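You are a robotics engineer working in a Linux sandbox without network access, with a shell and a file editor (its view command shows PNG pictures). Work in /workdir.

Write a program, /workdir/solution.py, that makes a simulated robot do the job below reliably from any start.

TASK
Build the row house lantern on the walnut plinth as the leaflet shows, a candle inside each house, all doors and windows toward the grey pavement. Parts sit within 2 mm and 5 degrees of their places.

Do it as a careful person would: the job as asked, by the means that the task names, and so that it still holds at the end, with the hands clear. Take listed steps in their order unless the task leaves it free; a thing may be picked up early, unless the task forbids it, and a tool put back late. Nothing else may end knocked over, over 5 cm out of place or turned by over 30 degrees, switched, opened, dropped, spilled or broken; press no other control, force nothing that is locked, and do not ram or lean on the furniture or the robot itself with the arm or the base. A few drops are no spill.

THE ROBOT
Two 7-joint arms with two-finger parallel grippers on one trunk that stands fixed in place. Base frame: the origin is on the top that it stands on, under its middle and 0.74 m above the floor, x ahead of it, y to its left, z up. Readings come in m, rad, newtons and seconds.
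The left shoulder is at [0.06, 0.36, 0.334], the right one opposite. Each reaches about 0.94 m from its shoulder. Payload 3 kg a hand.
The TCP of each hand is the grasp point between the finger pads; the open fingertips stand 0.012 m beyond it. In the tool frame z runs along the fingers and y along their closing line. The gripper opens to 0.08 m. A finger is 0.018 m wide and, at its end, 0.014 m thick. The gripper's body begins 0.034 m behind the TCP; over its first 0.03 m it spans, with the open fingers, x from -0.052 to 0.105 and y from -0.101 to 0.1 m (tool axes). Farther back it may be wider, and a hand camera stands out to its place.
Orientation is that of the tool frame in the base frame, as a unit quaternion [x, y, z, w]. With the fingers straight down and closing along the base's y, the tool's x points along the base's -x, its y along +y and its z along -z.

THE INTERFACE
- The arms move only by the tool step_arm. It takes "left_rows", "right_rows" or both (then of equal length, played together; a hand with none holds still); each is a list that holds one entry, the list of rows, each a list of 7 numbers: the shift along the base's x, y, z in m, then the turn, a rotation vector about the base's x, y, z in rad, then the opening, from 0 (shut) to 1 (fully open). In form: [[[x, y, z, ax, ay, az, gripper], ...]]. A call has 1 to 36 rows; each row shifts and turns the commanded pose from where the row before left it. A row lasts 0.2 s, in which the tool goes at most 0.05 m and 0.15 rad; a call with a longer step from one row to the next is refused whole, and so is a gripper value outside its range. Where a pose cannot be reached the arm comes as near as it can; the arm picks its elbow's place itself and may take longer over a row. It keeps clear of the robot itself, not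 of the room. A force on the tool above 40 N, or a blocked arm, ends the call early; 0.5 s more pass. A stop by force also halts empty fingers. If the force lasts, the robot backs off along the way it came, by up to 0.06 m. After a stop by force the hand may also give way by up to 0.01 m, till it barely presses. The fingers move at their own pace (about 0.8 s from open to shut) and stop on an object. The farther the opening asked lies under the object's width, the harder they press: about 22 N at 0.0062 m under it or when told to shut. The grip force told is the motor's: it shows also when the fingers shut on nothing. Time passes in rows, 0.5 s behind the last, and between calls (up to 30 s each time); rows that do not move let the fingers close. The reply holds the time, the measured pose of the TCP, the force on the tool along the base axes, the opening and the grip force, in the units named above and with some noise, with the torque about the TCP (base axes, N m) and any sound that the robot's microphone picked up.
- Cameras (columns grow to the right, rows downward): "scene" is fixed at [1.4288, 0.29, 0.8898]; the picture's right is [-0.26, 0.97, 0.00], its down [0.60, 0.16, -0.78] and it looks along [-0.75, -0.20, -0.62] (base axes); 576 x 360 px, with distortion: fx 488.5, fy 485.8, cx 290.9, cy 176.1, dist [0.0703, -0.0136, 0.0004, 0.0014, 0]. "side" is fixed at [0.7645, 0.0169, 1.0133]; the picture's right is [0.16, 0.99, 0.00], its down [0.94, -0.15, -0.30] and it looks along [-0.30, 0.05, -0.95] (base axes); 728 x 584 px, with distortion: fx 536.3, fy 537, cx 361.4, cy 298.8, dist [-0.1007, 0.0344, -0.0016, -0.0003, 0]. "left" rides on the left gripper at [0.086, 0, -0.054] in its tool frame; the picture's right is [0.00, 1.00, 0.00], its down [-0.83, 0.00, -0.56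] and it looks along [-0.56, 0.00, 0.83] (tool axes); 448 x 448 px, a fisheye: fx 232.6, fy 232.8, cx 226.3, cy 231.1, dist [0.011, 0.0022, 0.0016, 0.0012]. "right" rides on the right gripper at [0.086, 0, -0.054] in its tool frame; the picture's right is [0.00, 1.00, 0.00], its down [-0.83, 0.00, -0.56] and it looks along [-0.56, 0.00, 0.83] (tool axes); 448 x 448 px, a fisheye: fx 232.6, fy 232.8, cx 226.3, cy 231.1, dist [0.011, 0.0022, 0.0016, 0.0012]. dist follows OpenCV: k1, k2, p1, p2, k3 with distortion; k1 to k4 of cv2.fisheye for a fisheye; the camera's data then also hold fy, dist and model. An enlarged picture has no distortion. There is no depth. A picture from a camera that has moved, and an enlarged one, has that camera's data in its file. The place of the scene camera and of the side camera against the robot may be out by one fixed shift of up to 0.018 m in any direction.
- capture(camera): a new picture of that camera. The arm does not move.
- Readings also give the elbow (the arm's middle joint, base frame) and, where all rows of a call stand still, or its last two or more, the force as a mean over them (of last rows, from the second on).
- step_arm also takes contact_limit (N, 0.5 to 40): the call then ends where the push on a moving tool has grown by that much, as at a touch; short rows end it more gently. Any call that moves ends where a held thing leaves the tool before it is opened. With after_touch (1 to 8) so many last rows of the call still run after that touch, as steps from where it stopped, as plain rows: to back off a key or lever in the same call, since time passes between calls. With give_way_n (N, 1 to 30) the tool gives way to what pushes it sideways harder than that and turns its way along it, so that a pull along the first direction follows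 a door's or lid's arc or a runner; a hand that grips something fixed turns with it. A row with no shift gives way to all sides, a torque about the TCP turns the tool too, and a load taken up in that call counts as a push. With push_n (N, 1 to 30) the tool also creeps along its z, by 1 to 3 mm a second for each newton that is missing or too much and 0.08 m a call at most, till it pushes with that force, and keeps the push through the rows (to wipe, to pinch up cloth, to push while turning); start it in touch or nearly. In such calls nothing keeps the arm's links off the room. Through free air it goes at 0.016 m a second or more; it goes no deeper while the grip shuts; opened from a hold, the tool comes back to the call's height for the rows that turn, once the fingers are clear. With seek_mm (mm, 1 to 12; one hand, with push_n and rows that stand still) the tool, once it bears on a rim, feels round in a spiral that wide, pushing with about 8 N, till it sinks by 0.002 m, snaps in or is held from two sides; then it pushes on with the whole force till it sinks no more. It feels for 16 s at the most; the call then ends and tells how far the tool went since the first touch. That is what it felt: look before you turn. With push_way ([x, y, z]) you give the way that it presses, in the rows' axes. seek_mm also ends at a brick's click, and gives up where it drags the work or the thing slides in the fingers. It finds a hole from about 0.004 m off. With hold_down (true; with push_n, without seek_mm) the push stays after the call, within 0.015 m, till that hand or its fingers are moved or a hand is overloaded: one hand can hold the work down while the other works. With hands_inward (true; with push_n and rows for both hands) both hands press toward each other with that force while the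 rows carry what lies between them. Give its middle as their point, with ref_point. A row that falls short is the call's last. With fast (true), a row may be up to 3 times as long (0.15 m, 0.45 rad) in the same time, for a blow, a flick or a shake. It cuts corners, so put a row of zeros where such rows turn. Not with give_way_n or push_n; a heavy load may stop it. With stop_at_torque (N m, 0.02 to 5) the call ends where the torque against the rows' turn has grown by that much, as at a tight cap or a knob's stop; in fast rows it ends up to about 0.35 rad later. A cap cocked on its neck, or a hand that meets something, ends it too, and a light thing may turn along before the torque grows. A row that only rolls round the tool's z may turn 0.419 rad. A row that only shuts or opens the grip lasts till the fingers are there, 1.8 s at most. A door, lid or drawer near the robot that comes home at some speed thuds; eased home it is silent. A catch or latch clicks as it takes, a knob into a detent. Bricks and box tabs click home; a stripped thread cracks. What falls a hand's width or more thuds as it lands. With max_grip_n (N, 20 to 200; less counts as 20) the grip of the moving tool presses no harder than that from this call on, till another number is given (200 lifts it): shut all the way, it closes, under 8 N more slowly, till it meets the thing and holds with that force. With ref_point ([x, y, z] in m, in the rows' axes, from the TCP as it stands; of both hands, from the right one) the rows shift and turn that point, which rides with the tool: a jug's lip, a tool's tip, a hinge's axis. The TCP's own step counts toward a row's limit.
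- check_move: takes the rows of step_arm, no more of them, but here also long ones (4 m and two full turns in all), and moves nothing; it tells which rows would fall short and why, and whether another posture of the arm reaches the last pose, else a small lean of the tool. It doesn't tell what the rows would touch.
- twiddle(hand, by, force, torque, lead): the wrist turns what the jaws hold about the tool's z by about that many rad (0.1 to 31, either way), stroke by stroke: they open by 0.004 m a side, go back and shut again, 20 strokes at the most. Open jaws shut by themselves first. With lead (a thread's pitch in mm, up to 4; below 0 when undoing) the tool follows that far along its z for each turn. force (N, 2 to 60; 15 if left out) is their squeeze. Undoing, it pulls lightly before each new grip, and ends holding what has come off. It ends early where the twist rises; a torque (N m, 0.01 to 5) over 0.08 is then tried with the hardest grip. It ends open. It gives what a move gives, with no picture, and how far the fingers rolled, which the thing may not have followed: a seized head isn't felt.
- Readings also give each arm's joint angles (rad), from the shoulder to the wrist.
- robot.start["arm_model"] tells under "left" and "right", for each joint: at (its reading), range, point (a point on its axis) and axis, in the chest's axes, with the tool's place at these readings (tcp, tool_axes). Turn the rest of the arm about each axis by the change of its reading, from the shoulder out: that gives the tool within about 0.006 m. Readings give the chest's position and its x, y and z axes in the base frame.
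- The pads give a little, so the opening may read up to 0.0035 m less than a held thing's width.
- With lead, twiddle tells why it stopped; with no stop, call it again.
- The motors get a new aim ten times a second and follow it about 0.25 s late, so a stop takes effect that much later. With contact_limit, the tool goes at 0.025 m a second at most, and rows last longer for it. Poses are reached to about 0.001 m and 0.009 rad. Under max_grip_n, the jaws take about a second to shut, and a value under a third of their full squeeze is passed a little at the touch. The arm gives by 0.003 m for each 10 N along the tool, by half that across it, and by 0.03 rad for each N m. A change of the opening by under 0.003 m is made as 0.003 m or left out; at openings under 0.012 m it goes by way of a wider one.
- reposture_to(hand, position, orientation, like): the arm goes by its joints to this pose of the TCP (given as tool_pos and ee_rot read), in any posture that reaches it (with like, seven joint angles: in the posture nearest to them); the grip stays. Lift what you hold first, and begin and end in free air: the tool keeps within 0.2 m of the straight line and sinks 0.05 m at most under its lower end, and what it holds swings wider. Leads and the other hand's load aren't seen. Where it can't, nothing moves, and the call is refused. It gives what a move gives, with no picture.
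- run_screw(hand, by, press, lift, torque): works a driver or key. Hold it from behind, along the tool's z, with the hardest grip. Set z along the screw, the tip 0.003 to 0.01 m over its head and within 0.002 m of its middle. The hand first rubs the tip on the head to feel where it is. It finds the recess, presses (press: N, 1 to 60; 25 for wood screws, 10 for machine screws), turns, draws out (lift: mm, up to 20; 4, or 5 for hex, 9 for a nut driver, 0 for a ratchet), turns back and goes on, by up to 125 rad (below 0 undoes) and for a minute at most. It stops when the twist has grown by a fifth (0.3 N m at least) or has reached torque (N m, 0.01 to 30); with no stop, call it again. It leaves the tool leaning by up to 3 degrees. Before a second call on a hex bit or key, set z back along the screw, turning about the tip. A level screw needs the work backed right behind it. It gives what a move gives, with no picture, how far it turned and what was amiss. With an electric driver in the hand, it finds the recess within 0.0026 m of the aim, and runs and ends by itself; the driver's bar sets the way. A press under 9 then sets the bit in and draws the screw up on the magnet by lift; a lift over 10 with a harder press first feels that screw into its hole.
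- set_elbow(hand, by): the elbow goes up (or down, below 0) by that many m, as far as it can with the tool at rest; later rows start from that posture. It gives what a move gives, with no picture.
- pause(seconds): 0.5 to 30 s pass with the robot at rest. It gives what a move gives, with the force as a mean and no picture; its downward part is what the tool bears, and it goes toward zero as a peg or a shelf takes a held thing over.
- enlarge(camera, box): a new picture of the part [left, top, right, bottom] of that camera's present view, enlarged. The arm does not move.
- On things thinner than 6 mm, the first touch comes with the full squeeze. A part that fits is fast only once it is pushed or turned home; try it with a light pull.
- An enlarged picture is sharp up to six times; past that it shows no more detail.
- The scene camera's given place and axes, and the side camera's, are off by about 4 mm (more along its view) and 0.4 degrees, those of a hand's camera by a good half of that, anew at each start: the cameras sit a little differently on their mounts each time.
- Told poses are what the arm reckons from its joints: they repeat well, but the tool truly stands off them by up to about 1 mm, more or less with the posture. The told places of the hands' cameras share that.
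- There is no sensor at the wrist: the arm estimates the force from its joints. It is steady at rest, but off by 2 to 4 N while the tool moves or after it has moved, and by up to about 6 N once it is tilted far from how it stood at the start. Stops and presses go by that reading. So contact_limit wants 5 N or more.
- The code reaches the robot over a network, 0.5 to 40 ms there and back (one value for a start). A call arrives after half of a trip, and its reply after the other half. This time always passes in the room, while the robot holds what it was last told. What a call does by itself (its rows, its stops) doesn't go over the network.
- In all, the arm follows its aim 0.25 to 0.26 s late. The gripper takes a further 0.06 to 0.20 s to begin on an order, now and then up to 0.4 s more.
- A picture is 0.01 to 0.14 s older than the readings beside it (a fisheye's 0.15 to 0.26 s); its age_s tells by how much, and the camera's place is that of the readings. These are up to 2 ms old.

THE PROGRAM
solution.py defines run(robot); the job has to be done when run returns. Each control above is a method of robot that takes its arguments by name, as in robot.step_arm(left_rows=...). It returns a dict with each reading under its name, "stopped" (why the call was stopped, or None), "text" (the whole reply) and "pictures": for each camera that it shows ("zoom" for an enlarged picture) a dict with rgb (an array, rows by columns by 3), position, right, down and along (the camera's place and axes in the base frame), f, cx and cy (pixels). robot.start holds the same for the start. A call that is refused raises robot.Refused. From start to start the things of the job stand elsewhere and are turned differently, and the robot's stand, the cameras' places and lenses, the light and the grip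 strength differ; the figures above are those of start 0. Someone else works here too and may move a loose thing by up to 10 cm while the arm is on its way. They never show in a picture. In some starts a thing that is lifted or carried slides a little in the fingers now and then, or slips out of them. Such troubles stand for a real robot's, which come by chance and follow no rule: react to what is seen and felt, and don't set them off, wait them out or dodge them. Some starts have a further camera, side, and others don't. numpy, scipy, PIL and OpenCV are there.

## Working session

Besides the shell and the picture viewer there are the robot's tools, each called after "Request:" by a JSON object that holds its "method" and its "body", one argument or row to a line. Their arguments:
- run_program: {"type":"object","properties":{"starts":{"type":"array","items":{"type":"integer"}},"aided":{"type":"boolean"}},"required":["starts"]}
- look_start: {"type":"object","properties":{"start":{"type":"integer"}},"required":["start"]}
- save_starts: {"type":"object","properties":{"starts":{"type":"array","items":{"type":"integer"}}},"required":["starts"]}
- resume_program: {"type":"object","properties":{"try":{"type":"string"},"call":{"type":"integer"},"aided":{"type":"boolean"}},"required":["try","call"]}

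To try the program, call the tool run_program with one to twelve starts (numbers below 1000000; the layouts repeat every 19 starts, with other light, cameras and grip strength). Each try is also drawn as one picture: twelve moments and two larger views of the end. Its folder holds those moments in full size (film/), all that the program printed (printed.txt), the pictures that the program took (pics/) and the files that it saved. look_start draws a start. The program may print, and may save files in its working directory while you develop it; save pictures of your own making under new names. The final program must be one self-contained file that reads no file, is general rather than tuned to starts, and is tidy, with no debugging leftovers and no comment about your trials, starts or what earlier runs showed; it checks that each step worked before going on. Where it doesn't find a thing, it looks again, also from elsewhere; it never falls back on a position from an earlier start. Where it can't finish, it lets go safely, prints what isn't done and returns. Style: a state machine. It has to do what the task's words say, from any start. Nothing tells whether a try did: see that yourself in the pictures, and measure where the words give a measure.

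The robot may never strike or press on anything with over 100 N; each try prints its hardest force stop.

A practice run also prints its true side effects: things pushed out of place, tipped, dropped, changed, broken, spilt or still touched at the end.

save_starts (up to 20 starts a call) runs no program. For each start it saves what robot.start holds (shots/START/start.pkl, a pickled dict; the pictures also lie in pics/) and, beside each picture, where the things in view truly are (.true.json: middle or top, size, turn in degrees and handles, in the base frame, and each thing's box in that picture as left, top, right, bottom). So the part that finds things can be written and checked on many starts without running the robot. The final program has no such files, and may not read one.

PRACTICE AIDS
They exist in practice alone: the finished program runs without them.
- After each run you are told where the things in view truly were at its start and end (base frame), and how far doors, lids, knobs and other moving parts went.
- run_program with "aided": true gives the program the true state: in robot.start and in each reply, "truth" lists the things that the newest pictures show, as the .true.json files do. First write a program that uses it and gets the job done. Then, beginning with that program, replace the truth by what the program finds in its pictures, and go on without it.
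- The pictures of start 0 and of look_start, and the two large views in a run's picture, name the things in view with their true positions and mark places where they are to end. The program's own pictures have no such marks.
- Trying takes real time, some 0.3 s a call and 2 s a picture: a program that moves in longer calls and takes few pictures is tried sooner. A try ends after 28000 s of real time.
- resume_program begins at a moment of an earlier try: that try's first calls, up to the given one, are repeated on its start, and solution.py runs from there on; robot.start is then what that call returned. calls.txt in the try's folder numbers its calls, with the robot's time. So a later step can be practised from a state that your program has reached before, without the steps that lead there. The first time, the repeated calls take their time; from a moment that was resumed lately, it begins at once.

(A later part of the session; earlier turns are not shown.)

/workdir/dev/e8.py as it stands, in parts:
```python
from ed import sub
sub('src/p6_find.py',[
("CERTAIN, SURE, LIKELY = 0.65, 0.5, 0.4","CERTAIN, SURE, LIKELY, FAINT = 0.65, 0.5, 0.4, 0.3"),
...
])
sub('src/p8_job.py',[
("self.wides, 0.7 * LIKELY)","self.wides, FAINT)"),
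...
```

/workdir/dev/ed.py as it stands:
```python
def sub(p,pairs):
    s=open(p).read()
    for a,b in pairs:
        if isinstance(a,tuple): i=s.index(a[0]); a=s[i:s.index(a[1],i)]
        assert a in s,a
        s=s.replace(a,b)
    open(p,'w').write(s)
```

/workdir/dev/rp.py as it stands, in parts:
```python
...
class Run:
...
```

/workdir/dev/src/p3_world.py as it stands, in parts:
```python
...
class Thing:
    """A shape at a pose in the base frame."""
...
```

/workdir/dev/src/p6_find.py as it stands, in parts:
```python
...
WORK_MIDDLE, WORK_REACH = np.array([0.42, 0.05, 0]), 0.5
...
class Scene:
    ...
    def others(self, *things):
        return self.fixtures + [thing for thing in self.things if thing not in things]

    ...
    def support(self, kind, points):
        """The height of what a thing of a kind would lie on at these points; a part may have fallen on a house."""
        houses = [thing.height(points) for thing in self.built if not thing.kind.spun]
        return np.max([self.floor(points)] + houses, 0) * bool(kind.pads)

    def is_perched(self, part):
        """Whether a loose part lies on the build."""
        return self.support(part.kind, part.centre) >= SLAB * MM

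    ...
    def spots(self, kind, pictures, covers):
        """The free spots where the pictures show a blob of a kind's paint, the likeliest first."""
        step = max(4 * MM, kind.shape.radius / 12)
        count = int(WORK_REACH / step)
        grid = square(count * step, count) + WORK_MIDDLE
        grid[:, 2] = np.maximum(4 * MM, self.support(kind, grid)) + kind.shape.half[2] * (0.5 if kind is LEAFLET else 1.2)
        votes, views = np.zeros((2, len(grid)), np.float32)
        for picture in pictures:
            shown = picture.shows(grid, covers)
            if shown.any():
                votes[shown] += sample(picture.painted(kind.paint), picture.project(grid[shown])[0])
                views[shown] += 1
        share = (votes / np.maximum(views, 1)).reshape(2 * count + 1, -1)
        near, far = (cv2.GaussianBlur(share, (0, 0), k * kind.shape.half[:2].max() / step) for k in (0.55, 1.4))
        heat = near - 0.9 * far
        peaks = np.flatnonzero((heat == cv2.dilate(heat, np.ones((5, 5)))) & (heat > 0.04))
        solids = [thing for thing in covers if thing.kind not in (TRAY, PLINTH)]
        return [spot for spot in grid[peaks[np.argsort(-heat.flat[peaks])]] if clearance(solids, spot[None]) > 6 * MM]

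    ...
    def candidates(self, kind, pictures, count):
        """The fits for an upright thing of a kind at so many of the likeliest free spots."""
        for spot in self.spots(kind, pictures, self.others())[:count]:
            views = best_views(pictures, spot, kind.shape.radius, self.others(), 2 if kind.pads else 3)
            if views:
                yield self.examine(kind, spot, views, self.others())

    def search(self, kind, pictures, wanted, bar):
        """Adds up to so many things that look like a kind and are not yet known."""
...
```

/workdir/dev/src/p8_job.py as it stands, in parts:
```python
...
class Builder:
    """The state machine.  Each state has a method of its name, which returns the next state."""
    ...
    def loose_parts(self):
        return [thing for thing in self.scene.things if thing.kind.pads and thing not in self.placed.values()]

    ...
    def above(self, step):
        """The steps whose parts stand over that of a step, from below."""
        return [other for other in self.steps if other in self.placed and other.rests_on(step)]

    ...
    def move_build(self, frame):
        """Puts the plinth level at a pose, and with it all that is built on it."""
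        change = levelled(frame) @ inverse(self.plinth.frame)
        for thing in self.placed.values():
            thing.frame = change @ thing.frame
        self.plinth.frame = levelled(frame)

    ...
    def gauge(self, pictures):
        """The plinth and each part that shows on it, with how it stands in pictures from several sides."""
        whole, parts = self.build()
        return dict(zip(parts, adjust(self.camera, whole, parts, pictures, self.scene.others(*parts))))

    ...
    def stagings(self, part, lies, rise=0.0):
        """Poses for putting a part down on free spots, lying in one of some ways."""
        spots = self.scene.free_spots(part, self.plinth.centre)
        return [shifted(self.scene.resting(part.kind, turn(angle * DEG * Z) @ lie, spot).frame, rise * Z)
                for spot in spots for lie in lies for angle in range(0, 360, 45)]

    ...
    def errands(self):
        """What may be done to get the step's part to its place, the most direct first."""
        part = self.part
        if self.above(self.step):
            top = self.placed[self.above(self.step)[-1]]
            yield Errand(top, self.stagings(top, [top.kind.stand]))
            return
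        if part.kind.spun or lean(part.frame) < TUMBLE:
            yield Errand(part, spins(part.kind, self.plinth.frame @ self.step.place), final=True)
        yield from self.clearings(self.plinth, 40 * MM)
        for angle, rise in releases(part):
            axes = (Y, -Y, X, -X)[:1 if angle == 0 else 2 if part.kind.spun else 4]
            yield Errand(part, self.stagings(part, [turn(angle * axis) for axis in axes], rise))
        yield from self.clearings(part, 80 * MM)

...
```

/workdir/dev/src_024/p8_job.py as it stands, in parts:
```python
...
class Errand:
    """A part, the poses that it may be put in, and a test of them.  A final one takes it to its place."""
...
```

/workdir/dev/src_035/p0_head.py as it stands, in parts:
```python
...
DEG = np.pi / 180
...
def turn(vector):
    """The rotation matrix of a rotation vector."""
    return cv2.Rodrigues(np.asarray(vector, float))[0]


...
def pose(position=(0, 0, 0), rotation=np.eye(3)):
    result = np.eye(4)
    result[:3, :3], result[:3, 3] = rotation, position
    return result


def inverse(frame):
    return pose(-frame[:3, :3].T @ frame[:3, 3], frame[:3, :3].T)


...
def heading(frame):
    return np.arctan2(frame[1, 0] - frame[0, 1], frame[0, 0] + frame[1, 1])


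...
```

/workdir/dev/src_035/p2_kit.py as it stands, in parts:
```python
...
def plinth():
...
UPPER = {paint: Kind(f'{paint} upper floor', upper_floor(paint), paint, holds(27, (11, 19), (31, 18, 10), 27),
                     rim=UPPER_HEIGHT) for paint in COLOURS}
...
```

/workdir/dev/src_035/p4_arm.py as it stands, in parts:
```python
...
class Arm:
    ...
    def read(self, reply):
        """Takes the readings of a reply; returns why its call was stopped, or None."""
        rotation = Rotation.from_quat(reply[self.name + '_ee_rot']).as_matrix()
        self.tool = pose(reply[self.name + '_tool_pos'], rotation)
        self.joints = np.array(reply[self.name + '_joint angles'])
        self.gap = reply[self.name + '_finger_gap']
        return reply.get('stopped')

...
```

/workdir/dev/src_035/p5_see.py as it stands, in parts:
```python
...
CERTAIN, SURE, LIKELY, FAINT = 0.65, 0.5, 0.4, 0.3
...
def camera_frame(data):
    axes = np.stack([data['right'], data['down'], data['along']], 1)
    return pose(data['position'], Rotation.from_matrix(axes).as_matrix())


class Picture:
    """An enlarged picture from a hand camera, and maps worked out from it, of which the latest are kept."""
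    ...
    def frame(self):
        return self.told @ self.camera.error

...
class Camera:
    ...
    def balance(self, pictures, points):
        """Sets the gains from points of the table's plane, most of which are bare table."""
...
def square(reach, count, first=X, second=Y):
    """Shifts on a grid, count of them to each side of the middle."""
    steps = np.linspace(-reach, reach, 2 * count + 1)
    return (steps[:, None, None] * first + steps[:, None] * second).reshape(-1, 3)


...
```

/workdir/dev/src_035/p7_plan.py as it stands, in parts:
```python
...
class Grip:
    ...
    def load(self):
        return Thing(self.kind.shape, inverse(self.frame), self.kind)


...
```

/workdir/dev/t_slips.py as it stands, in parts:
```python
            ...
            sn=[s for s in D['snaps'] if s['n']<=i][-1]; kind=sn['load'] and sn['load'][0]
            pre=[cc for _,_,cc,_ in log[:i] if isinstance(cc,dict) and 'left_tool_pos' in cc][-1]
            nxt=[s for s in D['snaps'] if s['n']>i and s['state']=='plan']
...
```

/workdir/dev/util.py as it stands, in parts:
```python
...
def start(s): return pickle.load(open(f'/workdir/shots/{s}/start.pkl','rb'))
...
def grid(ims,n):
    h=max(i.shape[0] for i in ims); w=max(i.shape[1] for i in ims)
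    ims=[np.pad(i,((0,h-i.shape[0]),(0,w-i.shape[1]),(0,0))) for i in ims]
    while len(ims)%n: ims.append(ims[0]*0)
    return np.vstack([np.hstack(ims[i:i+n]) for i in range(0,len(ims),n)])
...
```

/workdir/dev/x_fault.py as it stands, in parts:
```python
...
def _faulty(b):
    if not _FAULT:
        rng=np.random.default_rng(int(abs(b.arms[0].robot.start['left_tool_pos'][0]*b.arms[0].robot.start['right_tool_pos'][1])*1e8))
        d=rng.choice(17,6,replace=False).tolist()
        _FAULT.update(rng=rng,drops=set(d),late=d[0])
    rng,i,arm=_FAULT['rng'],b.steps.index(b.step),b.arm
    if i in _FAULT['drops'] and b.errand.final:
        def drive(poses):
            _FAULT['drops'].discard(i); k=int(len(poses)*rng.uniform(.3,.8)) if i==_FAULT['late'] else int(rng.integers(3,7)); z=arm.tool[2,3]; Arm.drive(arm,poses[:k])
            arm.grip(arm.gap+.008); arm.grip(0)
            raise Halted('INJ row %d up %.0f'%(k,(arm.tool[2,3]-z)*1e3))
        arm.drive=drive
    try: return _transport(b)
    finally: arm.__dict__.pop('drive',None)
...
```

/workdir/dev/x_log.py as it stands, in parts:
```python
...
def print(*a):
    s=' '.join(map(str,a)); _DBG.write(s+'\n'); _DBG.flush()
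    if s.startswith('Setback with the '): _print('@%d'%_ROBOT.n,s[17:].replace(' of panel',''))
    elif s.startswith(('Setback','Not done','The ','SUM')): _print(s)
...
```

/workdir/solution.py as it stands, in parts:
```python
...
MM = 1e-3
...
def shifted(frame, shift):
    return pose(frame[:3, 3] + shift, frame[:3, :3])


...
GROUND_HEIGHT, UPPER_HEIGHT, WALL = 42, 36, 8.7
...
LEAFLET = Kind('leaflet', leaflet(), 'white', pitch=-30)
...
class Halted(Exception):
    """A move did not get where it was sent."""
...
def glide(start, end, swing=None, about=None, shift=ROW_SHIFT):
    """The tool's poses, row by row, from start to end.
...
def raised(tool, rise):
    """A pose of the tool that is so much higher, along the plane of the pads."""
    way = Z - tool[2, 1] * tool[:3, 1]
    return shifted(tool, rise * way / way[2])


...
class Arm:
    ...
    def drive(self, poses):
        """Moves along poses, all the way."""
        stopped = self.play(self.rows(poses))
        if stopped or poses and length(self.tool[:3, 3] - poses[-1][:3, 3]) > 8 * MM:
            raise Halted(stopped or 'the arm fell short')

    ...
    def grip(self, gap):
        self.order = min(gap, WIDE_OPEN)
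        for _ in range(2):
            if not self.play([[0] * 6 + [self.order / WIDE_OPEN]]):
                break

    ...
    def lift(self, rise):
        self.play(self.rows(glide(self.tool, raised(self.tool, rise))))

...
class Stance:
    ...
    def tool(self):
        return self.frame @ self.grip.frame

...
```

```bash
cd /workdir/dev; cat > t_top.py <<'EOF'
"""on-build search on the pictures of 036_start234"""
from rp import *
import json
R0=Run('033_start215')
b=Builder(type('R',(),dict(start=R0.d['start'],Refused=RuntimeError))); arm=b.arm=b.arms[0]; cam=b.camera
def pic(n):
    f='/workdir/runs/036_start234/pics/%03d_zoom.'%n; d=json.load(open(f+'json')); d['rgb']=cv2.imread(f+'png')[:,:,::-1].copy()
    arm.tool=camera_frame(d)@inverse(cam.mount); arm.gap=.064; return Picture(cam,d)
have=sorted(int(f.split('/')[-1].split('_')[0]) for f in glob.glob('/workdir/runs/036_start234/pics/*_zoom.png'))
print([n for n in have if 470<n<720])
b.plinth.frame=pose((.418,.037,0),turn(118*DEG*Z)); b.scene.things=[b.plinth]
for s in b.steps[:9]: b.placed[s]=Thing(s.kind.shape,b.plinth.frame@s.place,s.kind); b.scene.things.append(b.placed[s])
sv=[n for n in have if n>=511]; 
groups=[]; i=0
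while i<len(sv)-4:
    if sv[i+4]==sv[i]+4: groups.append(sv[i:i+5]); i+=5
    else: i+=1
print(len(groups))
cam.balance([pic(g[0]) for g in groups[:4]],square(.3,30)+WORK_MIDDLE)
ms=[pic(n) for n in (477,481,485,489)]; r=b.gauge(ms); b.move_build(r[b.plinth].frame)
kind=UPPER['teal']
for k in range(0,12,4):
    tiles=[pic(n) for g in groups[k:k+4] for n in g[1:]]
    t=time.time(); sp=b.scene.spots(kind,tiles,b.scene.others()); print('spots',np.round(sp[:6],3).tolist(),'%.1f'%(time.time()-t))
    for f in b.scene.candidates(kind,tiles,5): print('  ',f.thing.kind.name,(f.thing.centre*1e3).round(1),'yaw %.0f e%.2f p%.2f s%.0f'%(heading(f.thing.frame)/DEG,f.edges,f.paint,f.seen*1e3))
    n=len(b.scene.things); b.scene.search(kind,tiles,1,SURE); print('found',[(t.kind.name,(t.centre*1e3).round(1)) for t in b.scene.things[n:]],'%.1f'%(time.time()-t)); del b.scene.things[n:]
EOF
OMP_NUM_THREADS=1 python3 t_top.py
```

```text
[472, 476, 483, 489, 500, 501, 513, 514, 518, 523, 527, 531, 537, 554, 555, 556, 557, 558, 562, 563, 564, 565, 566, 570, 571, 572, 573, 574, 578, 579, 580, 581, 582, 588, 592, 597, 598, 599, 600, 601, 605, 606, 607, 608, 609, 613, 614, 615, 616, 617, 621, 622, 623, 624, 625, 629, 634, 638, 643, 647, 648, 649, 650, 651, 656, 657, 658, 659, 660, 664, 665, 666, 667, 668, 672, 673, 674, 675, 676, 680, 684, 689, 693, 697, 701, 705, 706, 710, 711, 715, 716]
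44Traceback (most recent call last):
  File "/workdir/dev/t_top.py", line 20, in <module>
    ms=[pic(n) for n in (477,481,485,489)]; r=b.gauge(ms); b.move_build(r[b.plinth].frame)
        ~~~^^^
  File "/workdir/dev/t_top.py", line 7, in pic
    f='/workdir/runs/036_start234/pics/%03d_zoom.'%n; d=json.load(open(f+'json')); d['rgb']=cv2.imread(f+'png')[:,:,::-1].copy()
                                                                  ~~~~^^^^^^^^^^
FileNotFoundError: [Errno 2] No such file or directory: '/workdir/runs/036_start234/pics/477_zoom.json'
```

```bash
cd /workdir/dev; python3 - <<'EOF'
s=open('t_top.py').read()
s=s.replace("%n; d=json","%FILE[n]; d=json").replace("print([n for n in have if 470<n<720])","calls=[int(l.split()[0]) for l in open('/workdir/runs/036_start234/calls.txt') if 'enlarge' in l]; FILE=dict(zip(calls,have)); print(len(calls),len(have)); have=calls")
open('t_top.py','w').write(s)
EOF
OMP_NUM_THREADS=1 python3 t_top.py
```

```text
469 469
44
spots [[0.068, -0.15, 0.029], [0.228, 0.19, 0.029], [0.432, 0.05, 0.118], [0.32, 0.382, 0.029], [0.404, 0.354, 0.029], [0.256, 0.298, 0.029]] 0.4
   teal ground floor [  69.4 -154.1   23.5] yaw 133 e0.33 p0.09 s1165
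   teal upper floor [251.5 179.8  20.5] yaw 123 e0.14 p0.20 s493
   teal upper floor [401.7  55.4 119.3] yaw 118 e0.63 p0.71 s2139
   teal upper floor [315.1 358.3  20.5] yaw -20 e0.17 p0.25 s967
   teal upper floor [376.8 325.7  20.5] yaw 40 e0.22 p0.18 s1730
found [('teal upper floor', array([401.7,  55.4, 119.3]))] 5.7
spots [[0.072, -0.146, 0.029], [0.416, 0.03, 0.123], [0.4, 0.354, 0.029], [0.244, 0.314, 0.029], [-0.004, 0.086, 0.029], [-0.036, -0.086, 0.029]] 0.4
   teal upper floor [  64.7 -153.5   20.5] yaw 37 e0.17 p0.27 s2189
   teal upper floor [403.1  55.5 119.3] yaw 118 e0.43 p0.59 s2143
   teal upper floor [375.1 326.8  20.5] yaw 50 e0.18 p0.21 s2264
   teal upper floor [230.2 309.3  20.5] yaw -130 e0.14 p0.16 s546
   teal upper floor [-27.4  59.6  20.5] yaw 131 e0.09 p0.36 s291
found [] 7.6
spots [[0.068, -0.15, 0.029], [0.428, 0.042, 0.123], [0.192, 0.222, 0.029], [0.244, 0.43, 0.029], [0.072, 0.162, 0.029], [0.4, 0.354, 0.029]] 0.4
   teal upper floor [  64.7 -151.    20.5] yaw 42 e0.27 p0.17 s1594
   teal upper floor [402.6  55.6 119.3] yaw -62 e0.63 p0.68 s1734
   teal upper floor [165.6 247.2  20.5] yaw 132 e0.04 p0.44 s435
   teal upper floor [222.1 422.3  20.5] yaw 150 e0.12 p0.31 s494
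   teal upper floor [ 91.8 165.7  20.5] yaw -72 e0.14 p0.41 s706
found [('teal upper floor', array([402.6,  55.6, 119.3]))] 6.4
```

```bash
cd /workdir/dev; cat > /tmp/e2.py <<'EOF'
from ed import sub
sub('src/p8_job.py',[('''        part = self.part
        if self.above(self.step):
''','''        part = self.part
        for other in self.loose_parts():
            if other is not part and self.scene.is_perched(other):
                yield Errand(other, self.stagings(other, [other.kind.stand, other.frame[:3, :3]]))
        if self.above(self.step):
''')])
sub('src/p6_find.py',[('''        grid[:, 2] = np.maximum(4 * MM, self.support(kind, grid)) + kind.shape.half[2] * (0.5 if kind is LEAFLET else 1.2)
''','''        height = kind.shape.half[2] * (0.5 if kind is LEAFLET else 1.2)
        grid[:, 2] = np.maximum(4 * MM, self.support(kind, grid)) + height
''')])
EOF
PYTHONPATH=. python3 /tmp/e2.py
cat > x_fault4.py <<'EOF'
# practice only: lets some parts fall on the build
_FAULT={}
_seat=Builder.seat
def _faulty(b):
    if not _FAULT:
        rng=np.random.default_rng(int(abs(b.arms[0].robot.start['left_tool_pos'][0]*b.arms[0].robot.start['right_tool_pos'][1])*1e8))
        _FAULT.update(rng=rng,drops={int(rng.choice(g)) for g in ((1,2),(3,4,5),(6,7,8),(9,10,11,12),(13,14,15,16))})
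    rng,i,arm=_FAULT['rng'],b.steps.index(b.step),b.arm
    if i in _FAULT['drops'] and b.errand.final:
        _FAULT['drops'].discard(i)
        a=rng.uniform(-np.pi,np.pi); off=np.array([np.cos(a)*1.3,np.sin(a)*.7,0])*rng.uniform(8,28)*MM
        f=shifted(b.stance.frame,b.plinth.frame[:3,:3]@off); k=arm.load.kind
        top=b.scene.support(k,f[:3,3]+square(k.shape.half[:2].max()*1.2,4)).max(); up=rng.uniform(10,35)*MM
        f[2,3]=max(top,f[2,3]+(17*MM if k.rim==GROUND_HEIGHT else 0))+up; tool=f@b.stance.grip.frame
        arm.drive(glide(arm.tool,raised(tool,max(0,arm.tool[2,3]-tool[2,3])))); arm.drive(glide(arm.tool,tool))
        arm.grip(arm.gap+.008); arm.lift(.05); arm.grip(0)
        raise Halted('INJ off %.0f %.0f up %.0f'%(off[0]*1e3,off[1]*1e3,up*1e3))
    return _seat(b)
Builder.seat=_faulty
EOF
python3 build.py src/p*.py x_fault4.py x_log.py; python3 -c "import ast;ast.parse(open('/workdir/solution.py').read())"
```

```text
(no output)
```

Request:
{"method": "run_program", "body": {
  "starts": [234,200,201,203]
}}

```text
start 234: the program ran to its end; ended at 2056 s after 1486 calls; force stops 0; side effects: none; picture: runs/037_start234/film.png
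truly, at the start (base frame, m): walnut plinth middle [0.417, 0.037, 0.013], turned 118.0 degrees; battery candle middle [0.518, 0.201, 0.021], turned 54.0 degrees; red ground floor piece middle [0.178, -0.28, 0.029], turned -129.0 degrees; red upper floor piece middle [0.296, -0.153, 0.026], turned 43.0 degrees; gable roof piece middle [0.649, 0.111, 0.023], turned 56.0 degrees; battery candle middle [0.647, 0.204, 0.021], turned -51.0 degrees; teal ground floor piece middle [0.12, -0.209, 0.029], turned 41.0 degrees; teal upper floor piece middle [0.185, -0.037, 0.026], turned 41.0 degrees; teal upper floor piece middle [0.125, -0.094, 0.026], turned 46.0 degrees; flat roof piece middle [0.24, -0.095, 0.017], turned 42.0 degrees; chimney pot middle [0.662, 0.252, 0.016], turned -19.0 degrees; battery candle middle [0.699, 0.143, 0.021], turned -173.0 degrees; yellow ground floor piece middle [0.18, -0.152, 0.029], turned 43.0 degrees; yellow upper floor piece middle [0.584, 0.156, 0.026], turned 57.0 degrees; mansard roof piece middle [0.065, -0.151, 0.023], turned 43.0 degrees; chimney pot middle [0.564, 0.234, 0.016], turned 152.0 degrees
truly, at the end (base frame, m): walnut plinth middle [0.418, 0.037, 0.013], turned 118.0 degrees; battery candle middle [0.441, -0.017, 0.032], turned -8.0 degrees; red ground floor piece middle [0.441, -0.017, 0.04], turned 118.0 degrees; red upper floor piece middle [0.441, -0.017, 0.079], turned 118.0 degrees; gable roof piece middle [0.441, -0.017, 0.112], turned 118.0 degrees; battery candle middle [0.413, 0.035, 0.032], turned -84.0 degrees; teal ground floor piece middle [0.413, 0.034, 0.04], turned 118.0 degrees; teal upper floor piece middle [0.413, 0.034, 0.079], turned 118.0 degrees; teal upper floor piece middle [0.413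, 0.034, 0.115], turned 118.0 degrees; flat roof piece middle [0.413, 0.034, 0.142], turned 118.0 degrees; chimney pot middle [0.398, 0.04, 0.155], turned -31.0 degrees; battery candle middle [0.386, 0.086, 0.032], turned 140.0 degrees; yellow ground floor piece middle [0.386, 0.086, 0.04], turned 118.0 degrees; yellow upper floor piece middle [0.386, 0.086, 0.079], turned 118.0 degrees; mansard roof piece middle [0.386, 0.085, 0.112], turned 118.0 degrees; chimney pot middle [0.379, 0.073, 0.132], turned 153.0 degrees
@153 candle 2: INJ off 15 -1 up 35
@291 red ground floor 3: INJ off 24 10 up 15
@381 red ground floor 3: a part is set aside
@410 red ground floor 3: a part is set aside
@494 red ground floor 3: the part has gone
@615 red upper floor 4: INJ off 2 13 up 26
@632 red upper floor 4: it is 15.2 mm and 1.2 degrees off
@638 red upper floor 4: the part has gone
@809 red upper floor 4: a part is set aside
@929 gable roof 6: INJ off -14 17 up 11
@1018 gable roof 6: a part is set aside
@1277 tree 8: INJ off -7 -13 up 33
@1295 tree 8: it is not in its place
@1397 tree 8: a part is set aside
The lantern is built.
SUM calls 1486 t 2056 real 2556 maxcpu 41 rss 306 worst 1.2 -0.3 tree

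start 200: the program ran to its end; ended at 2734 s after 1432 calls; force stops 0; side effects: rh yellow on the floor; picture: runs/037_start200/film.png
truly, at the start (base frame, m): walnut plinth middle [0.403, 0.019, 0.013], turned -92.0 degrees; battery candle middle [0.486, 0.245, 0.021], turned 43.0 degrees; red ground floor piece middle [0.325, -0.261, 0.024], turned 102.0 degrees; red upper floor piece middle [0.306, -0.161, 0.026], turned 44.0 degrees; gable roof piece middle [0.599, 0.132, 0.023], turned 46.0 degrees; battery candle middle [0.474, 0.521, 0.016], turned -140.0 degrees; teal ground floor piece middle [0.132, -0.221, 0.029], turned 42.0 degrees; teal upper floor piece middle [0.193, -0.047, 0.026], turned 42.0 degrees; teal upper floor piece middle [0.134, -0.106, 0.026], turned 47.0 degrees; flat roof piece middle [0.25, -0.104, 0.017], turned 44.0 degrees; chimney pot middle [0.636, 0.218, 0.016], turned -116.0 degrees; battery candle middle [0.762, 0.183, 0.016], turned 93.0 degrees; yellow ground floor piece middle [0.222, -0.197, 0.029], turned 95.0 degrees; yellow upper floor piece middle [0.542, 0.189, 0.026], turned 47.0 degrees; mansard roof piece middle [0.076, -0.165, 0.023], turned 45.0 degrees; chimney pot middle [0.508, 0.283, 0.016], turned 175.0 degrees
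truly, at the end (base frame, m): walnut plinth middle [0.403, 0.019, 0.013], turned -92.0 degrees; battery candle middle [0.411, 0.076, 0.032], turned -28.0 degrees; red ground floor piece middle [0.41, 0.076, 0.04], turned -92.0 degrees; red upper floor piece middle [0.411, 0.077, 0.079], turned -92.0 degrees; gable roof piece middle [0.599, 0.132, 0.023], turned 46.0 degrees; battery candle middle [0.406, -0.05, 0.028], turned -146.0 degrees; teal ground floor piece middle [0.408, 0.019, 0.04], turned -92.0 degrees; teal upper floor piece middle [0.408, 0.019, 0.079], turned -92.0 degrees; teal upper floor piece middle [0.134, -0.106, 0.026], turned 47.0 degrees; flat roof piece middle [0.25, -0.104, 0.017], turned 44.0 degrees; chimney pot middle [0.636, 0.218, 0.016], turned -116.0 degrees; battery candle middle [0.409, 0.019, 0.032], turned 154.0 degrees; yellow ground floor piece middle [0.406, -0.04, 0.04], turned -92.0 degrees; yellow upper floor piece middle [0.928, -0.499, -0.714], turned -56.0 degrees; mansard roof piece middle [0.076, -0.165, 0.023], turned 45.0 degrees; chimney pot middle [0.508, 0.283, 0.016], turned 175.0 degrees
@112 candle 2: INJ off -21 -3 up 30
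@363 yellow ground floor 3: INJ off -8 -11 up 15
@380 yellow ground floor 3: it is 20.2 mm and 9.4 degrees off
@524 yellow upper floor 4: INJ off -7 14 up 25
@723 yellow upper floor 4: no such part is to be seen
@787 yellow upper floor 4: no such part is to be seen
@853 yellow upper floor 4: no such part is to be seen
@939 yellow upper floor 4: no such part is to be seen
@1015 yellow upper floor 4: no such part is to be seen
@1081 yellow upper floor 4: no such part is to be seen
@1162 yellow upper floor 4: no such part is to be seen
@1246 yellow upper floor 4: no such part is to be seen
@1311 yellow upper floor 4: no such part is to be seen
Not done: the yellow upper floor of panel 4, the teal upper floor of panel 5, the gable roof of panel 6, the mansard roof of panel 6, the flat roof of panel 6, the chimney pot of panel 7, the chimney pot of panel 7, the tree of panel 8, the tree of panel 8
SUM calls 1432 t 2734 real 3965 maxcpu 207 rss 265 worst 1.0 0.1 teal upper floor

start 201: the program ran to its end; ended at 1659 s after 1172 calls; force stops 0; side effects: none; picture: runs/037_start201/film.png
truly, at the start (base frame, m): walnut plinth middle [0.427, -0.023, 0.013], turned 103.0 degrees; battery candle middle [0.486, 0.245, 0.021], turned 43.0 degrees; red ground floor piece middle [0.179, -0.265, 0.029], turned 180.0 degrees; red upper floor piece middle [0.292, -0.161, 0.026], turned 41.0 degrees; gable roof piece middle [0.599, 0.132, 0.023], turned 46.0 degrees; battery candle middle [0.627, 0.209, 0.021], turned -90.0 degrees; teal ground floor piece middle [0.116, -0.213, 0.029], turned 40.0 degrees; teal upper floor piece middle [0.185, -0.043, 0.026], turned 39.0 degrees; teal upper floor piece middle [0.123, -0.098, 0.026], turned 44.0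 degrees; flat roof piece middle [0.239, -0.102, 0.017], turned 41.0 degrees; chimney pot middle [0.636, 0.334, 0.016], turned -115.0 degrees; battery candle middle [0.658, 0.29, 0.021], turned -56.0 degrees; yellow ground floor piece middle [0.177, -0.158, 0.029], turned 42.0 degrees; yellow upper floor piece middle [0.542, 0.189, 0.026], turned 47.0 degrees; mansard roof piece middle [0.062, -0.154, 0.023], turned 42.0 degrees; chimney pot middle [0.47, 0.347, 0.011], turned -159.0 degrees
truly, at the end (base frame, m): walnut plinth middle [0.427, -0.023, 0.013], turned 103.0 degrees; battery candle middle [0.436, -0.081, 0.032], turned 7.0 degrees; red ground floor piece middle [0.435, -0.081, 0.04], turned 103.0 degrees; red upper floor piece middle [0.292, -0.161, 0.026], turned 41.0 degrees; gable roof piece middle [0.599, 0.132, 0.023], turned 46.0 degrees; battery candle middle [0.422, -0.025, 0.032], turned -136.0 degrees; teal ground floor piece middle [0.405, -0.028, 0.048], turned 104.0 degrees; teal upper floor piece middle [0.185, -0.043, 0.026], turned 39.0 degrees; teal upper floor piece middle [0.123, -0.098, 0.026], turned 44.0 degrees; flat roof piece middle [0.239, -0.102, 0.017], turned 41.0 degrees; chimney pot middle [0.636, 0.334, 0.016], turned -115.0 degrees; battery candle middle [0.409, 0.031, 0.032], turned 85.0 degrees; yellow ground floor piece middle [0.177, -0.158, 0.029], turned 42.0 degrees; yellow upper floor piece middle [0.542, 0.189, 0.026], turned 47.0 degrees; mansard roof piece middle [0.062, -0.154, 0.023], turned 42.0 degrees; chimney pot middle [0.47, 0.347, 0.011], turned -159.0 degrees
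@161 candle 2: INJ off 24 6 up 28
@331 teal ground floor 3: INJ off 19 10 up 32
@517 candle 2: it is not in its place
@582 candle 2: no such part is to be seen
@638 candle 2: no such part is to be seen
@689 candle 2: no such part is to be seen
@766 candle 2: no such part is to be seen
@823 candle 2: no such part is to be seen
@873 candle 2: no such part is to be seen
@952 candle 2: no such part is to be seen
@1002 candle 2: no such part is to be seen
@1053 candle 2: no such part is to be seen
Not done: the candle of panel 2, the teal ground floor of panel 3, the yellow ground floor of panel 3, the red upper floor of panel 4, the teal upper floor of panel 4, the yellow upper floor of panel 4, the teal upper floor of panel 5, the gable roof of panel 6, the mansard roof of panel 6, the flat roof of panel 6, the chimney pot of panel 7, the chimney pot of panel 7, the tree of panel 8, the tree of panel 8
SUM calls 1172 t 1659 real 2060 maxcpu 94 rss 243 worst 0.3 -0.3 red ground floor

start 203: the program ran to its end; ended at 2601 s after 1547 calls; force stops 0; side effects: none; picture: runs/037_start203/film.png
truly, at the start (base frame, m): walnut plinth middle [0.388, 0.056, 0.013], turned -167.0 degrees; battery candle middle [0.486, 0.245, 0.021], turned 43.0 degrees; red ground floor piece middle [0.217, -0.247, 0.029], turned -114.0 degrees; red upper floor piece middle [0.306, -0.161, 0.026], turned 44.0 degrees; gable roof piece middle [0.599, 0.132, 0.023], turned 46.0 degrees; battery candle middle [0.702, 0.128, 0.016], turned 127.0 degrees; teal ground floor piece middle [0.132, -0.221, 0.029], turned 42.0 degrees; teal upper floor piece middle [0.193, -0.047, 0.026], turned 42.0 degrees; teal upper floor piece middle [0.134, -0.106, 0.026],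 turned 47.0 degrees; flat roof piece middle [0.25, -0.104, 0.017], turned 44.0 degrees; chimney pot middle [0.651, 0.16, 0.016], turned 32.0 degrees; battery candle middle [0.771, 0.201, 0.016], turned 169.0 degrees; yellow ground floor piece middle [0.191, -0.163, 0.029], turned 45.0 degrees; yellow upper floor piece middle [0.542, 0.189, 0.026], turned 47.0 degrees; mansard roof piece middle [0.076, -0.165, 0.023], turned 45.0 degrees; chimney pot middle [0.537, 0.283, 0.016], turned 39.0 degrees
truly, at the end (base frame, m): walnut plinth middle [0.389, 0.055, 0.013], turned -167.0 degrees; battery candle middle [0.446, 0.064, 0.032], turned 22.0 degrees; red ground floor piece middle [0.445, 0.069, 0.043], turned -166.0 degrees; red upper floor piece middle [0.306, -0.161, 0.026], turned 44.0 degrees; gable roof piece middle [0.599, 0.132, 0.023], turned 46.0 degrees; battery candle middle [0.388, 0.05, 0.032], turned 48.0 degrees; teal ground floor piece middle [0.39, 0.051, 0.04], turned -167.0 degrees; teal upper floor piece middle [0.193, -0.047, 0.026], turned 42.0 degrees; teal upper floor piece middle [0.134, -0.106, 0.026], turned 47.0 degrees; flat roof piece middle [0.25, -0.104, 0.017], turned 44.0 degrees; chimney pot middle [0.651, 0.16, 0.016], turned 32.0 degrees; battery candle middle [0.333, 0.037, 0.032], turned 145.0 degrees; yellow ground floor piece middle [0.333, 0.038, 0.04], turned -167.0 degrees; yellow upper floor piece middle [0.542, 0.189, 0.026], turned 47.0 degrees; mansard roof piece middle [0.076, -0.165, 0.023], turned 45.0 degrees; chimney pot middle [0.537, 0.283, 0.016], turned 39.0 degrees
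@124 candle 2: INJ off -11 -16 up 30
@298 red ground floor 3: INJ off 20 -7 up 21
@469 red ground floor 3: it is another part
@469 red ground floor 3: no such part is to be seen
@573 teal ground floor 3: it does not go down
@628 red ground floor 3: no such part is to be seen
@717 red ground floor 3: no such part is to be seen
@794 red ground floor 3: the plinth is not where it was
@891 red ground floor 3: no such part is to be seen
@1044 red ground floor 3: no such part is to be seen
@1197 red ground floor 3: no such part is to be seen
@1350 red ground floor 3: no such part is to be seen
Not done: the red ground floor of panel 3, the red upper floor of panel 4, the teal upper floor of panel 4, the yellow upper floor of panel 4, the teal upper floor of panel 5, the gable roof of panel 6, the mansard roof of panel 6, the flat roof of panel 6, the chimney pot of panel 7, the chimney pot of panel 7, the tree of panel 8, the tree of panel 8
SUM calls 1547 t 2601 real 3677 maxcpu 191 rss 249 worst 0.6 -0.3 teal ground floor
```

```bash
cd /workdir; grep -n -A14 "INJ off -7 14" runs/037_start200/debug.txt | cut -c1-170; echo ----; grep -n -B3 -A45 "INJ off 19 10" runs/037_start201/debug.txt | cut -c1-170
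```

```text
135:Setback with the yellow upper floor of panel 4: INJ off -7 14 up 25
136-survey>TAKE_STOCK n560 t622 real742 cpu0 20 things
137-    examine_freely@569 yellow upper floor 2 e0.25 p0.90 s890 lean 118 
138-    examine_freely@577 yellow ground floor 2 e0.18 p0.03 s1100 lean 56 
139-    examine_freely@585 yellow ground floor 2 e0.30 p0.00 s1126 lean 106 
140-take_stock>SURVEY n585 t716 real906 cpu85 20 things
141-survey>TAKE_STOCK n618 t767 real958 cpu1 20 things
142-    examine_freely@627 yellow ground floor 2 e0.38 p0.76 s1056 lean 113 
143-    examine_freely@635 yellow ground floor 2 e0.24 p0.00 s1019 lean 93 
144-    examine_freely@643 yellow ground floor 2 e0.65 p0.23 s715 lean 135 
145-take_stock>SURVEY n643 t866 real1129 cpu97 20 things
146-survey>TAKE_STOCK n675 t914 real1170 cpu1 20 things
147-    examine_freely@683 yellow ground floor 2 e0.24 p0.01 s973 lean 89 
148-    examine_freely@691 yellow upper floor 2 e0.37 p0.36 s1210 lean 152 
149-    examine_freely@699 yellow upper floor 2 e0.55 p0.50 s817 lean 168 
----
70-    refit@317 teal ground floor e0.75 p0.51 s766 moved [0.6 0.5 0.2] 
71-    feel 0.3 force [-2.1, -0.4, 1.2]
72-grasp>TRANSPORT n322 t378 real416 cpu0 gap 52.2
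73:Setback with the teal ground floor of panel 3: INJ off 19 10 up 32
74-survey>TAKE_STOCK n367 t411 real452 cpu0 20 things
75-    examine_freely@375 teal ground floor 2 e0.79 p0.69 s2065 lean 22 
76-take_stock>SURVEY n379 t462 real534 cpu45 20 things
77-survey>TAKE_STOCK n411 t480 real564 cpu7 20 things
78-    examine_freely@419 teal ground floor 2 e0.76 p0.68 s2117 lean 22 
79-    examine_freely@427 teal ground floor 2 e0.79 p0.71 s2119 lean 22 
80-take_stock>SURVEY n427 t546 real693 cpu81 20 things
81-survey>TAKE_STOCK n459 t593 real735 cpu1 20 things
82-    examine_freely@467 teal ground floor 2 e0.76 p0.74 s2102 lean 22 
83-    examine_freely@475 teal upper floor 2 e0.55 p0.20 s451 lean 73 
84-    examine_freely@483 teal upper floor 2 e0.45 p0.13 s777 lean 113 
85-take_stock>MEASURE n483 t687 real904 cpu94 20 things
86-    gauge@502 4 views cam [ 0.   0.7 -0. ] [0.06 0.02 0.01] plinth e0.66 
87-    1(-0.7 0.1 z-0.2 y0.0 e22) 2(-0.7 -0.0 z0.2 y0.0 e71) 3(0.3 -0.3 z-0.1 y0.1 e66)
88-choose>VERIFY n502 t742 real947 cpu0 == the candle of panel 2
89-    build@507 True 
90-    build@512 True 
91-    build@517 True 
92-Setback with the candle of panel 2: it is not in its place
93-survey>TAKE_STOCK n549 t776 real999 cpu11 19 things
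94-    examine_freely@557 teal ground floor 2 e0.82 p0.64 s2061 lean 23 
95-    examine_freely@565 candle 2 e0.35 p0.04 s316 lean 78 
96-take_stock>MEASURE n565 t849 real1100 cpu50 20 things
97-    gauge@582 4 views cam [0.1 0.7 0.1] [0.08 0.02 0.  ] plinth e0.77 
98-    2(-0.7 -0.1 z0.2 y0.0 e78) 3(0.3 -0.3 z-0.1 y0.1 e71)
99-Setback with the candle of panel 2: no such part is to be seen
100-choose>SURVEY n582 t880 real1122 cpu0 == the candle of panel 2
101-survey>TAKE_STOCK n614 t899 real1146 cpu1 20 things
102-    examine_freely@622 candle 2 e0.28 p0.04 s352 lean 79 
103-take_stock>MEASURE n622 t914 real1168 cpu10 20 things
104-    gauge@638 4 views cam [ 0.1  1.1 -0.2] [ 0.15  0.04 -0.01] plinth e0.75 
105-    2(-0.6 0.0 z0.2 y0.0 e78) 3(0.3 -0.2 z-0.2 y0.2 e71)
106-Setback with the candle of panel 2: no such part is to be seen
107-choose>SURVEY n638 t944 real1192 cpu0 == the candle of panel 2
108-survey>TAKE_STOCK n672 t971 real1223 cpu1 20 things
109-take_stock>MEASURE n672 t971 real1230 cpu4 20 things
110-    gauge@689 4 views cam [ 0.2  1.1 -0.1] [ 0.14 -0.    0.01] plinth e0.76 
111-    2(-0.7 0.0 z0.2 y0.0 e75) 3(0.3 -0.2 z-0.2 y0.2 e71)
112-Setback with the candle of panel 2: no such part is to be seen
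113-choose>SURVEY n689 t1001 real1253 cpu0 == the candle of panel 2
114-survey>TAKE_STOCK n721 t1018 real1280 cpu1 20 things
115-    examine_freely@725 candle 1 e0.40 p1.00 s138 lean 164 
116-    examine_freely@733 candle 2 e0.26 p0.39 s355 lean 100 
117-    examine_freely@741 candle 2 e0.63 p0.94 s184 lean 118 
118-    examine_freely@749 candle 2 e0.40 p0.42 s348 lean 59 
```

```bash
cd /workdir; grep -n -A42 "INJ off 20 -7" runs/037_start203/debug.txt | cut -c1-170; echo ----; grep -n -A30 "INJ off 2 13" runs/037_start234/debug.txt | cut -c1-170
```

```text
64:Setback with the red ground floor of panel 3: INJ off 20 -7 up 21
65-survey>TAKE_STOCK n334 t376 real423 cpu4 20 things
66-    examine_freely@342 red ground floor 2 e0.80 p0.59 s1875 lean 21 
67-    examine_freely@350 red ground floor 2 e0.33 p0.03 s908 lean 105 
68-take_stock>SURVEY n350 t439 real543 cpu77 20 things
69-survey>TAKE_STOCK n383 t490 real593 cpu7 20 things
70-    examine_freely@391 red ground floor 2 e0.34 p0.03 s845 lean 58 
71-take_stock>SURVEY n391 t516 real657 cpu41 20 things
72-survey>TAKE_STOCK n424 t566 real703 cpu4 20 things
73-    examine_freely@433 red ground floor 2 e0.26 p0.02 s576 lean 127 
74-take_stock>MEASURE n433 t594 real762 cpu39 20 things
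75-    gauge@450 4 views cam [-0.1  0.6 -0.3] [ 0.02 -0.04  0.08] plinth e0.61 
76-    0(-0.3 1.1 z-0.2 y0.0 e10) 1(1.3 0.3 z0.5 y0.0 e67) 2(0.0 0.7 z0.4 y0.0 e77)
77-choose>VERIFY n450 t649 real799 cpu0 == the candle of panel 2
78-    build@455 True 
79-    build@460 True 
80-    build@465 True 
81-choose>INSPECT n465 t666 real816 cpu0 == the red ground floor of panel 3
82-    examine@469 red upper floor 1 e0.78 p0.55 s1060 lean 0 
83-Setback with the red ground floor of panel 3: it is another part
84-Setback with the red ground floor of panel 3: no such part is to be seen
85-choose>SURVEY n469 t671 real821 cpu0 == the red ground floor of panel 3
86-survey>TAKE_STOCK n501 t688 real850 cpu5 20 things
87-    examine_freely@509 red ground floor 2 e0.82 p0.49 s1801 lean 21 
88-    examine_freely@517 red upper floor 2 e0.43 p0.02 s931 lean 105 
89-take_stock>MEASURE n517 t750 real978 cpu75 20 things
90-    gauge@534 4 views cam [-0.1  0.8 -0.4] [ 0.04 -0.05  0.07] plinth e0.60 
91-    0(-0.1 1.1 z-0.4 y0.0 e9) 1(1.4 0.3 z0.5 y0.0 e65) 2(0.1 0.7 z0.4 y0.0 e76)
92-choose>VERIFY n534 t803 real1015 cpu0 == the candle of panel 2
93-    build@539 True 
94-    build@544 True 
95-    build@549 True 
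96-choose>INSPECT n549 t820 real1032 cpu0 == the teal ground floor of panel 3
97-    examine@553 teal ground floor 1 e0.78 p0.59 s1078 lean 0 
98-plan>APPROACH n555 t825 real1039 cpu0 left final=True az42 tilt-10 gap64 at [0.006 0.    0.036]
99-    refit@559 teal ground floor e0.79 p0.62 s801 moved [ 0.   0.9 -0.1] 
100-    feel -0.3 force [-0.3, 0.6, 1.0]
101-grasp>TRANSPORT n564 t838 real1049 cpu0 gap 52.0
102-    held@569 e0.71 p0.90 s615 moved [ 1.1  0.5 -0.9] turn 0.1 
103-    build@570 True 
104-    refit@570 plinth e0.63 p0.54 s1345 moved [ 0. -0. -0.] 
105-    stopped@573: in row 3 (left hand): the force on the tool changed by as much as was asked; the c
106-    feel 57.3 force [2.9, 0.4, 0.0]
----
146:Setback with the red upper floor of panel 4: INJ off 2 13 up 26
147-    build@622 True 
148-    build@627 True 
149-    build@632 True 
150-Setback with the red upper floor of panel 4: it is 15.2 mm and 1.2 degrees off
151-plan>APPROACH n634 t817 real969 cpu0 left final=True az-61 tilt-1 gap64 at [0.   0.   0.03]
152-    refit@638 red upper floor e0.49 p0.44 s882 moved [-1.8  0.  -1.7] 
153-Setback with the red upper floor of panel 4: the part has gone
154-survey>TAKE_STOCK n670 t835 real994 cpu1 20 things
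155-    examine_freely@679 red upper floor 2 e0.77 p0.68 s1461 lean 90 
156-take_stock>MEASURE n679 t856 real1053 cpu37 21 things
157-    gauge@695 4 views cam [ 0.3  2.1 -0.3] [ 0.31  0.   -0.02] plinth e0.83 
158-    3(0.3 -0.5 z0.1 y0.2 e74) 4(-0.1 -0.3 z0.0 y0.1 e80) 5(-0.0 -0.0 z-0.1 y-0.2 e72)
159-choose>INSPECT n695 t909 real1089 cpu0 == the teal upper floor of panel 4
160-    examine@699 teal upper floor 1 e0.83 p0.67 s1060 lean 0 
161-plan>APPROACH n701 t918 real1097 cpu0 left final=True az41 tilt-0 gap64 at [0.   0.   0.03]
162-    refit@705 teal upper floor e0.80 p0.66 s878 moved [-0.9  2.4 -0.4] 
163-    feel 0.2 force [-2.5, 0.9, -1.9]
164-grasp>TRANSPORT n710 t930 real1106 cpu0 gap 51.9
165-    held@715 e0.75 p0.85 s668 moved [ 0.6 -0.5 -0. ] turn 0.1 
166-    build@716 True 
167-    refit@716 teal ground floor e0.81 p0.60 s864 moved [-0.1 -0.1  0.1] 
168-    feel 0.2 force [-0.7, 1.4, -1.8]
169-    trim [ 0.3 -0.1  0.7]
170-    build@731 True 
171-choose>INSPECT n731 t948 real1131 cpu0 == the yellow upper floor of panel 4
172-    examine@735 yellow upper floor 1 e0.86 p0.61 s1081 lean 0 
173-plan>APPROACH n737 t954 real1136 cpu0 left final=True az-123 tilt0 gap64 at [0.   0.   0.03]
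174-    refit@741 yellow upper floor e0.82 p0.69 s827 moved [-1.9 -0.6 -0.6] 
175-    feel -0.1 force [-1.2, 1.3, -1.8]
176-grasp>TRANSPORT n746 t970 real1148 cpu0 gap 51.9
```

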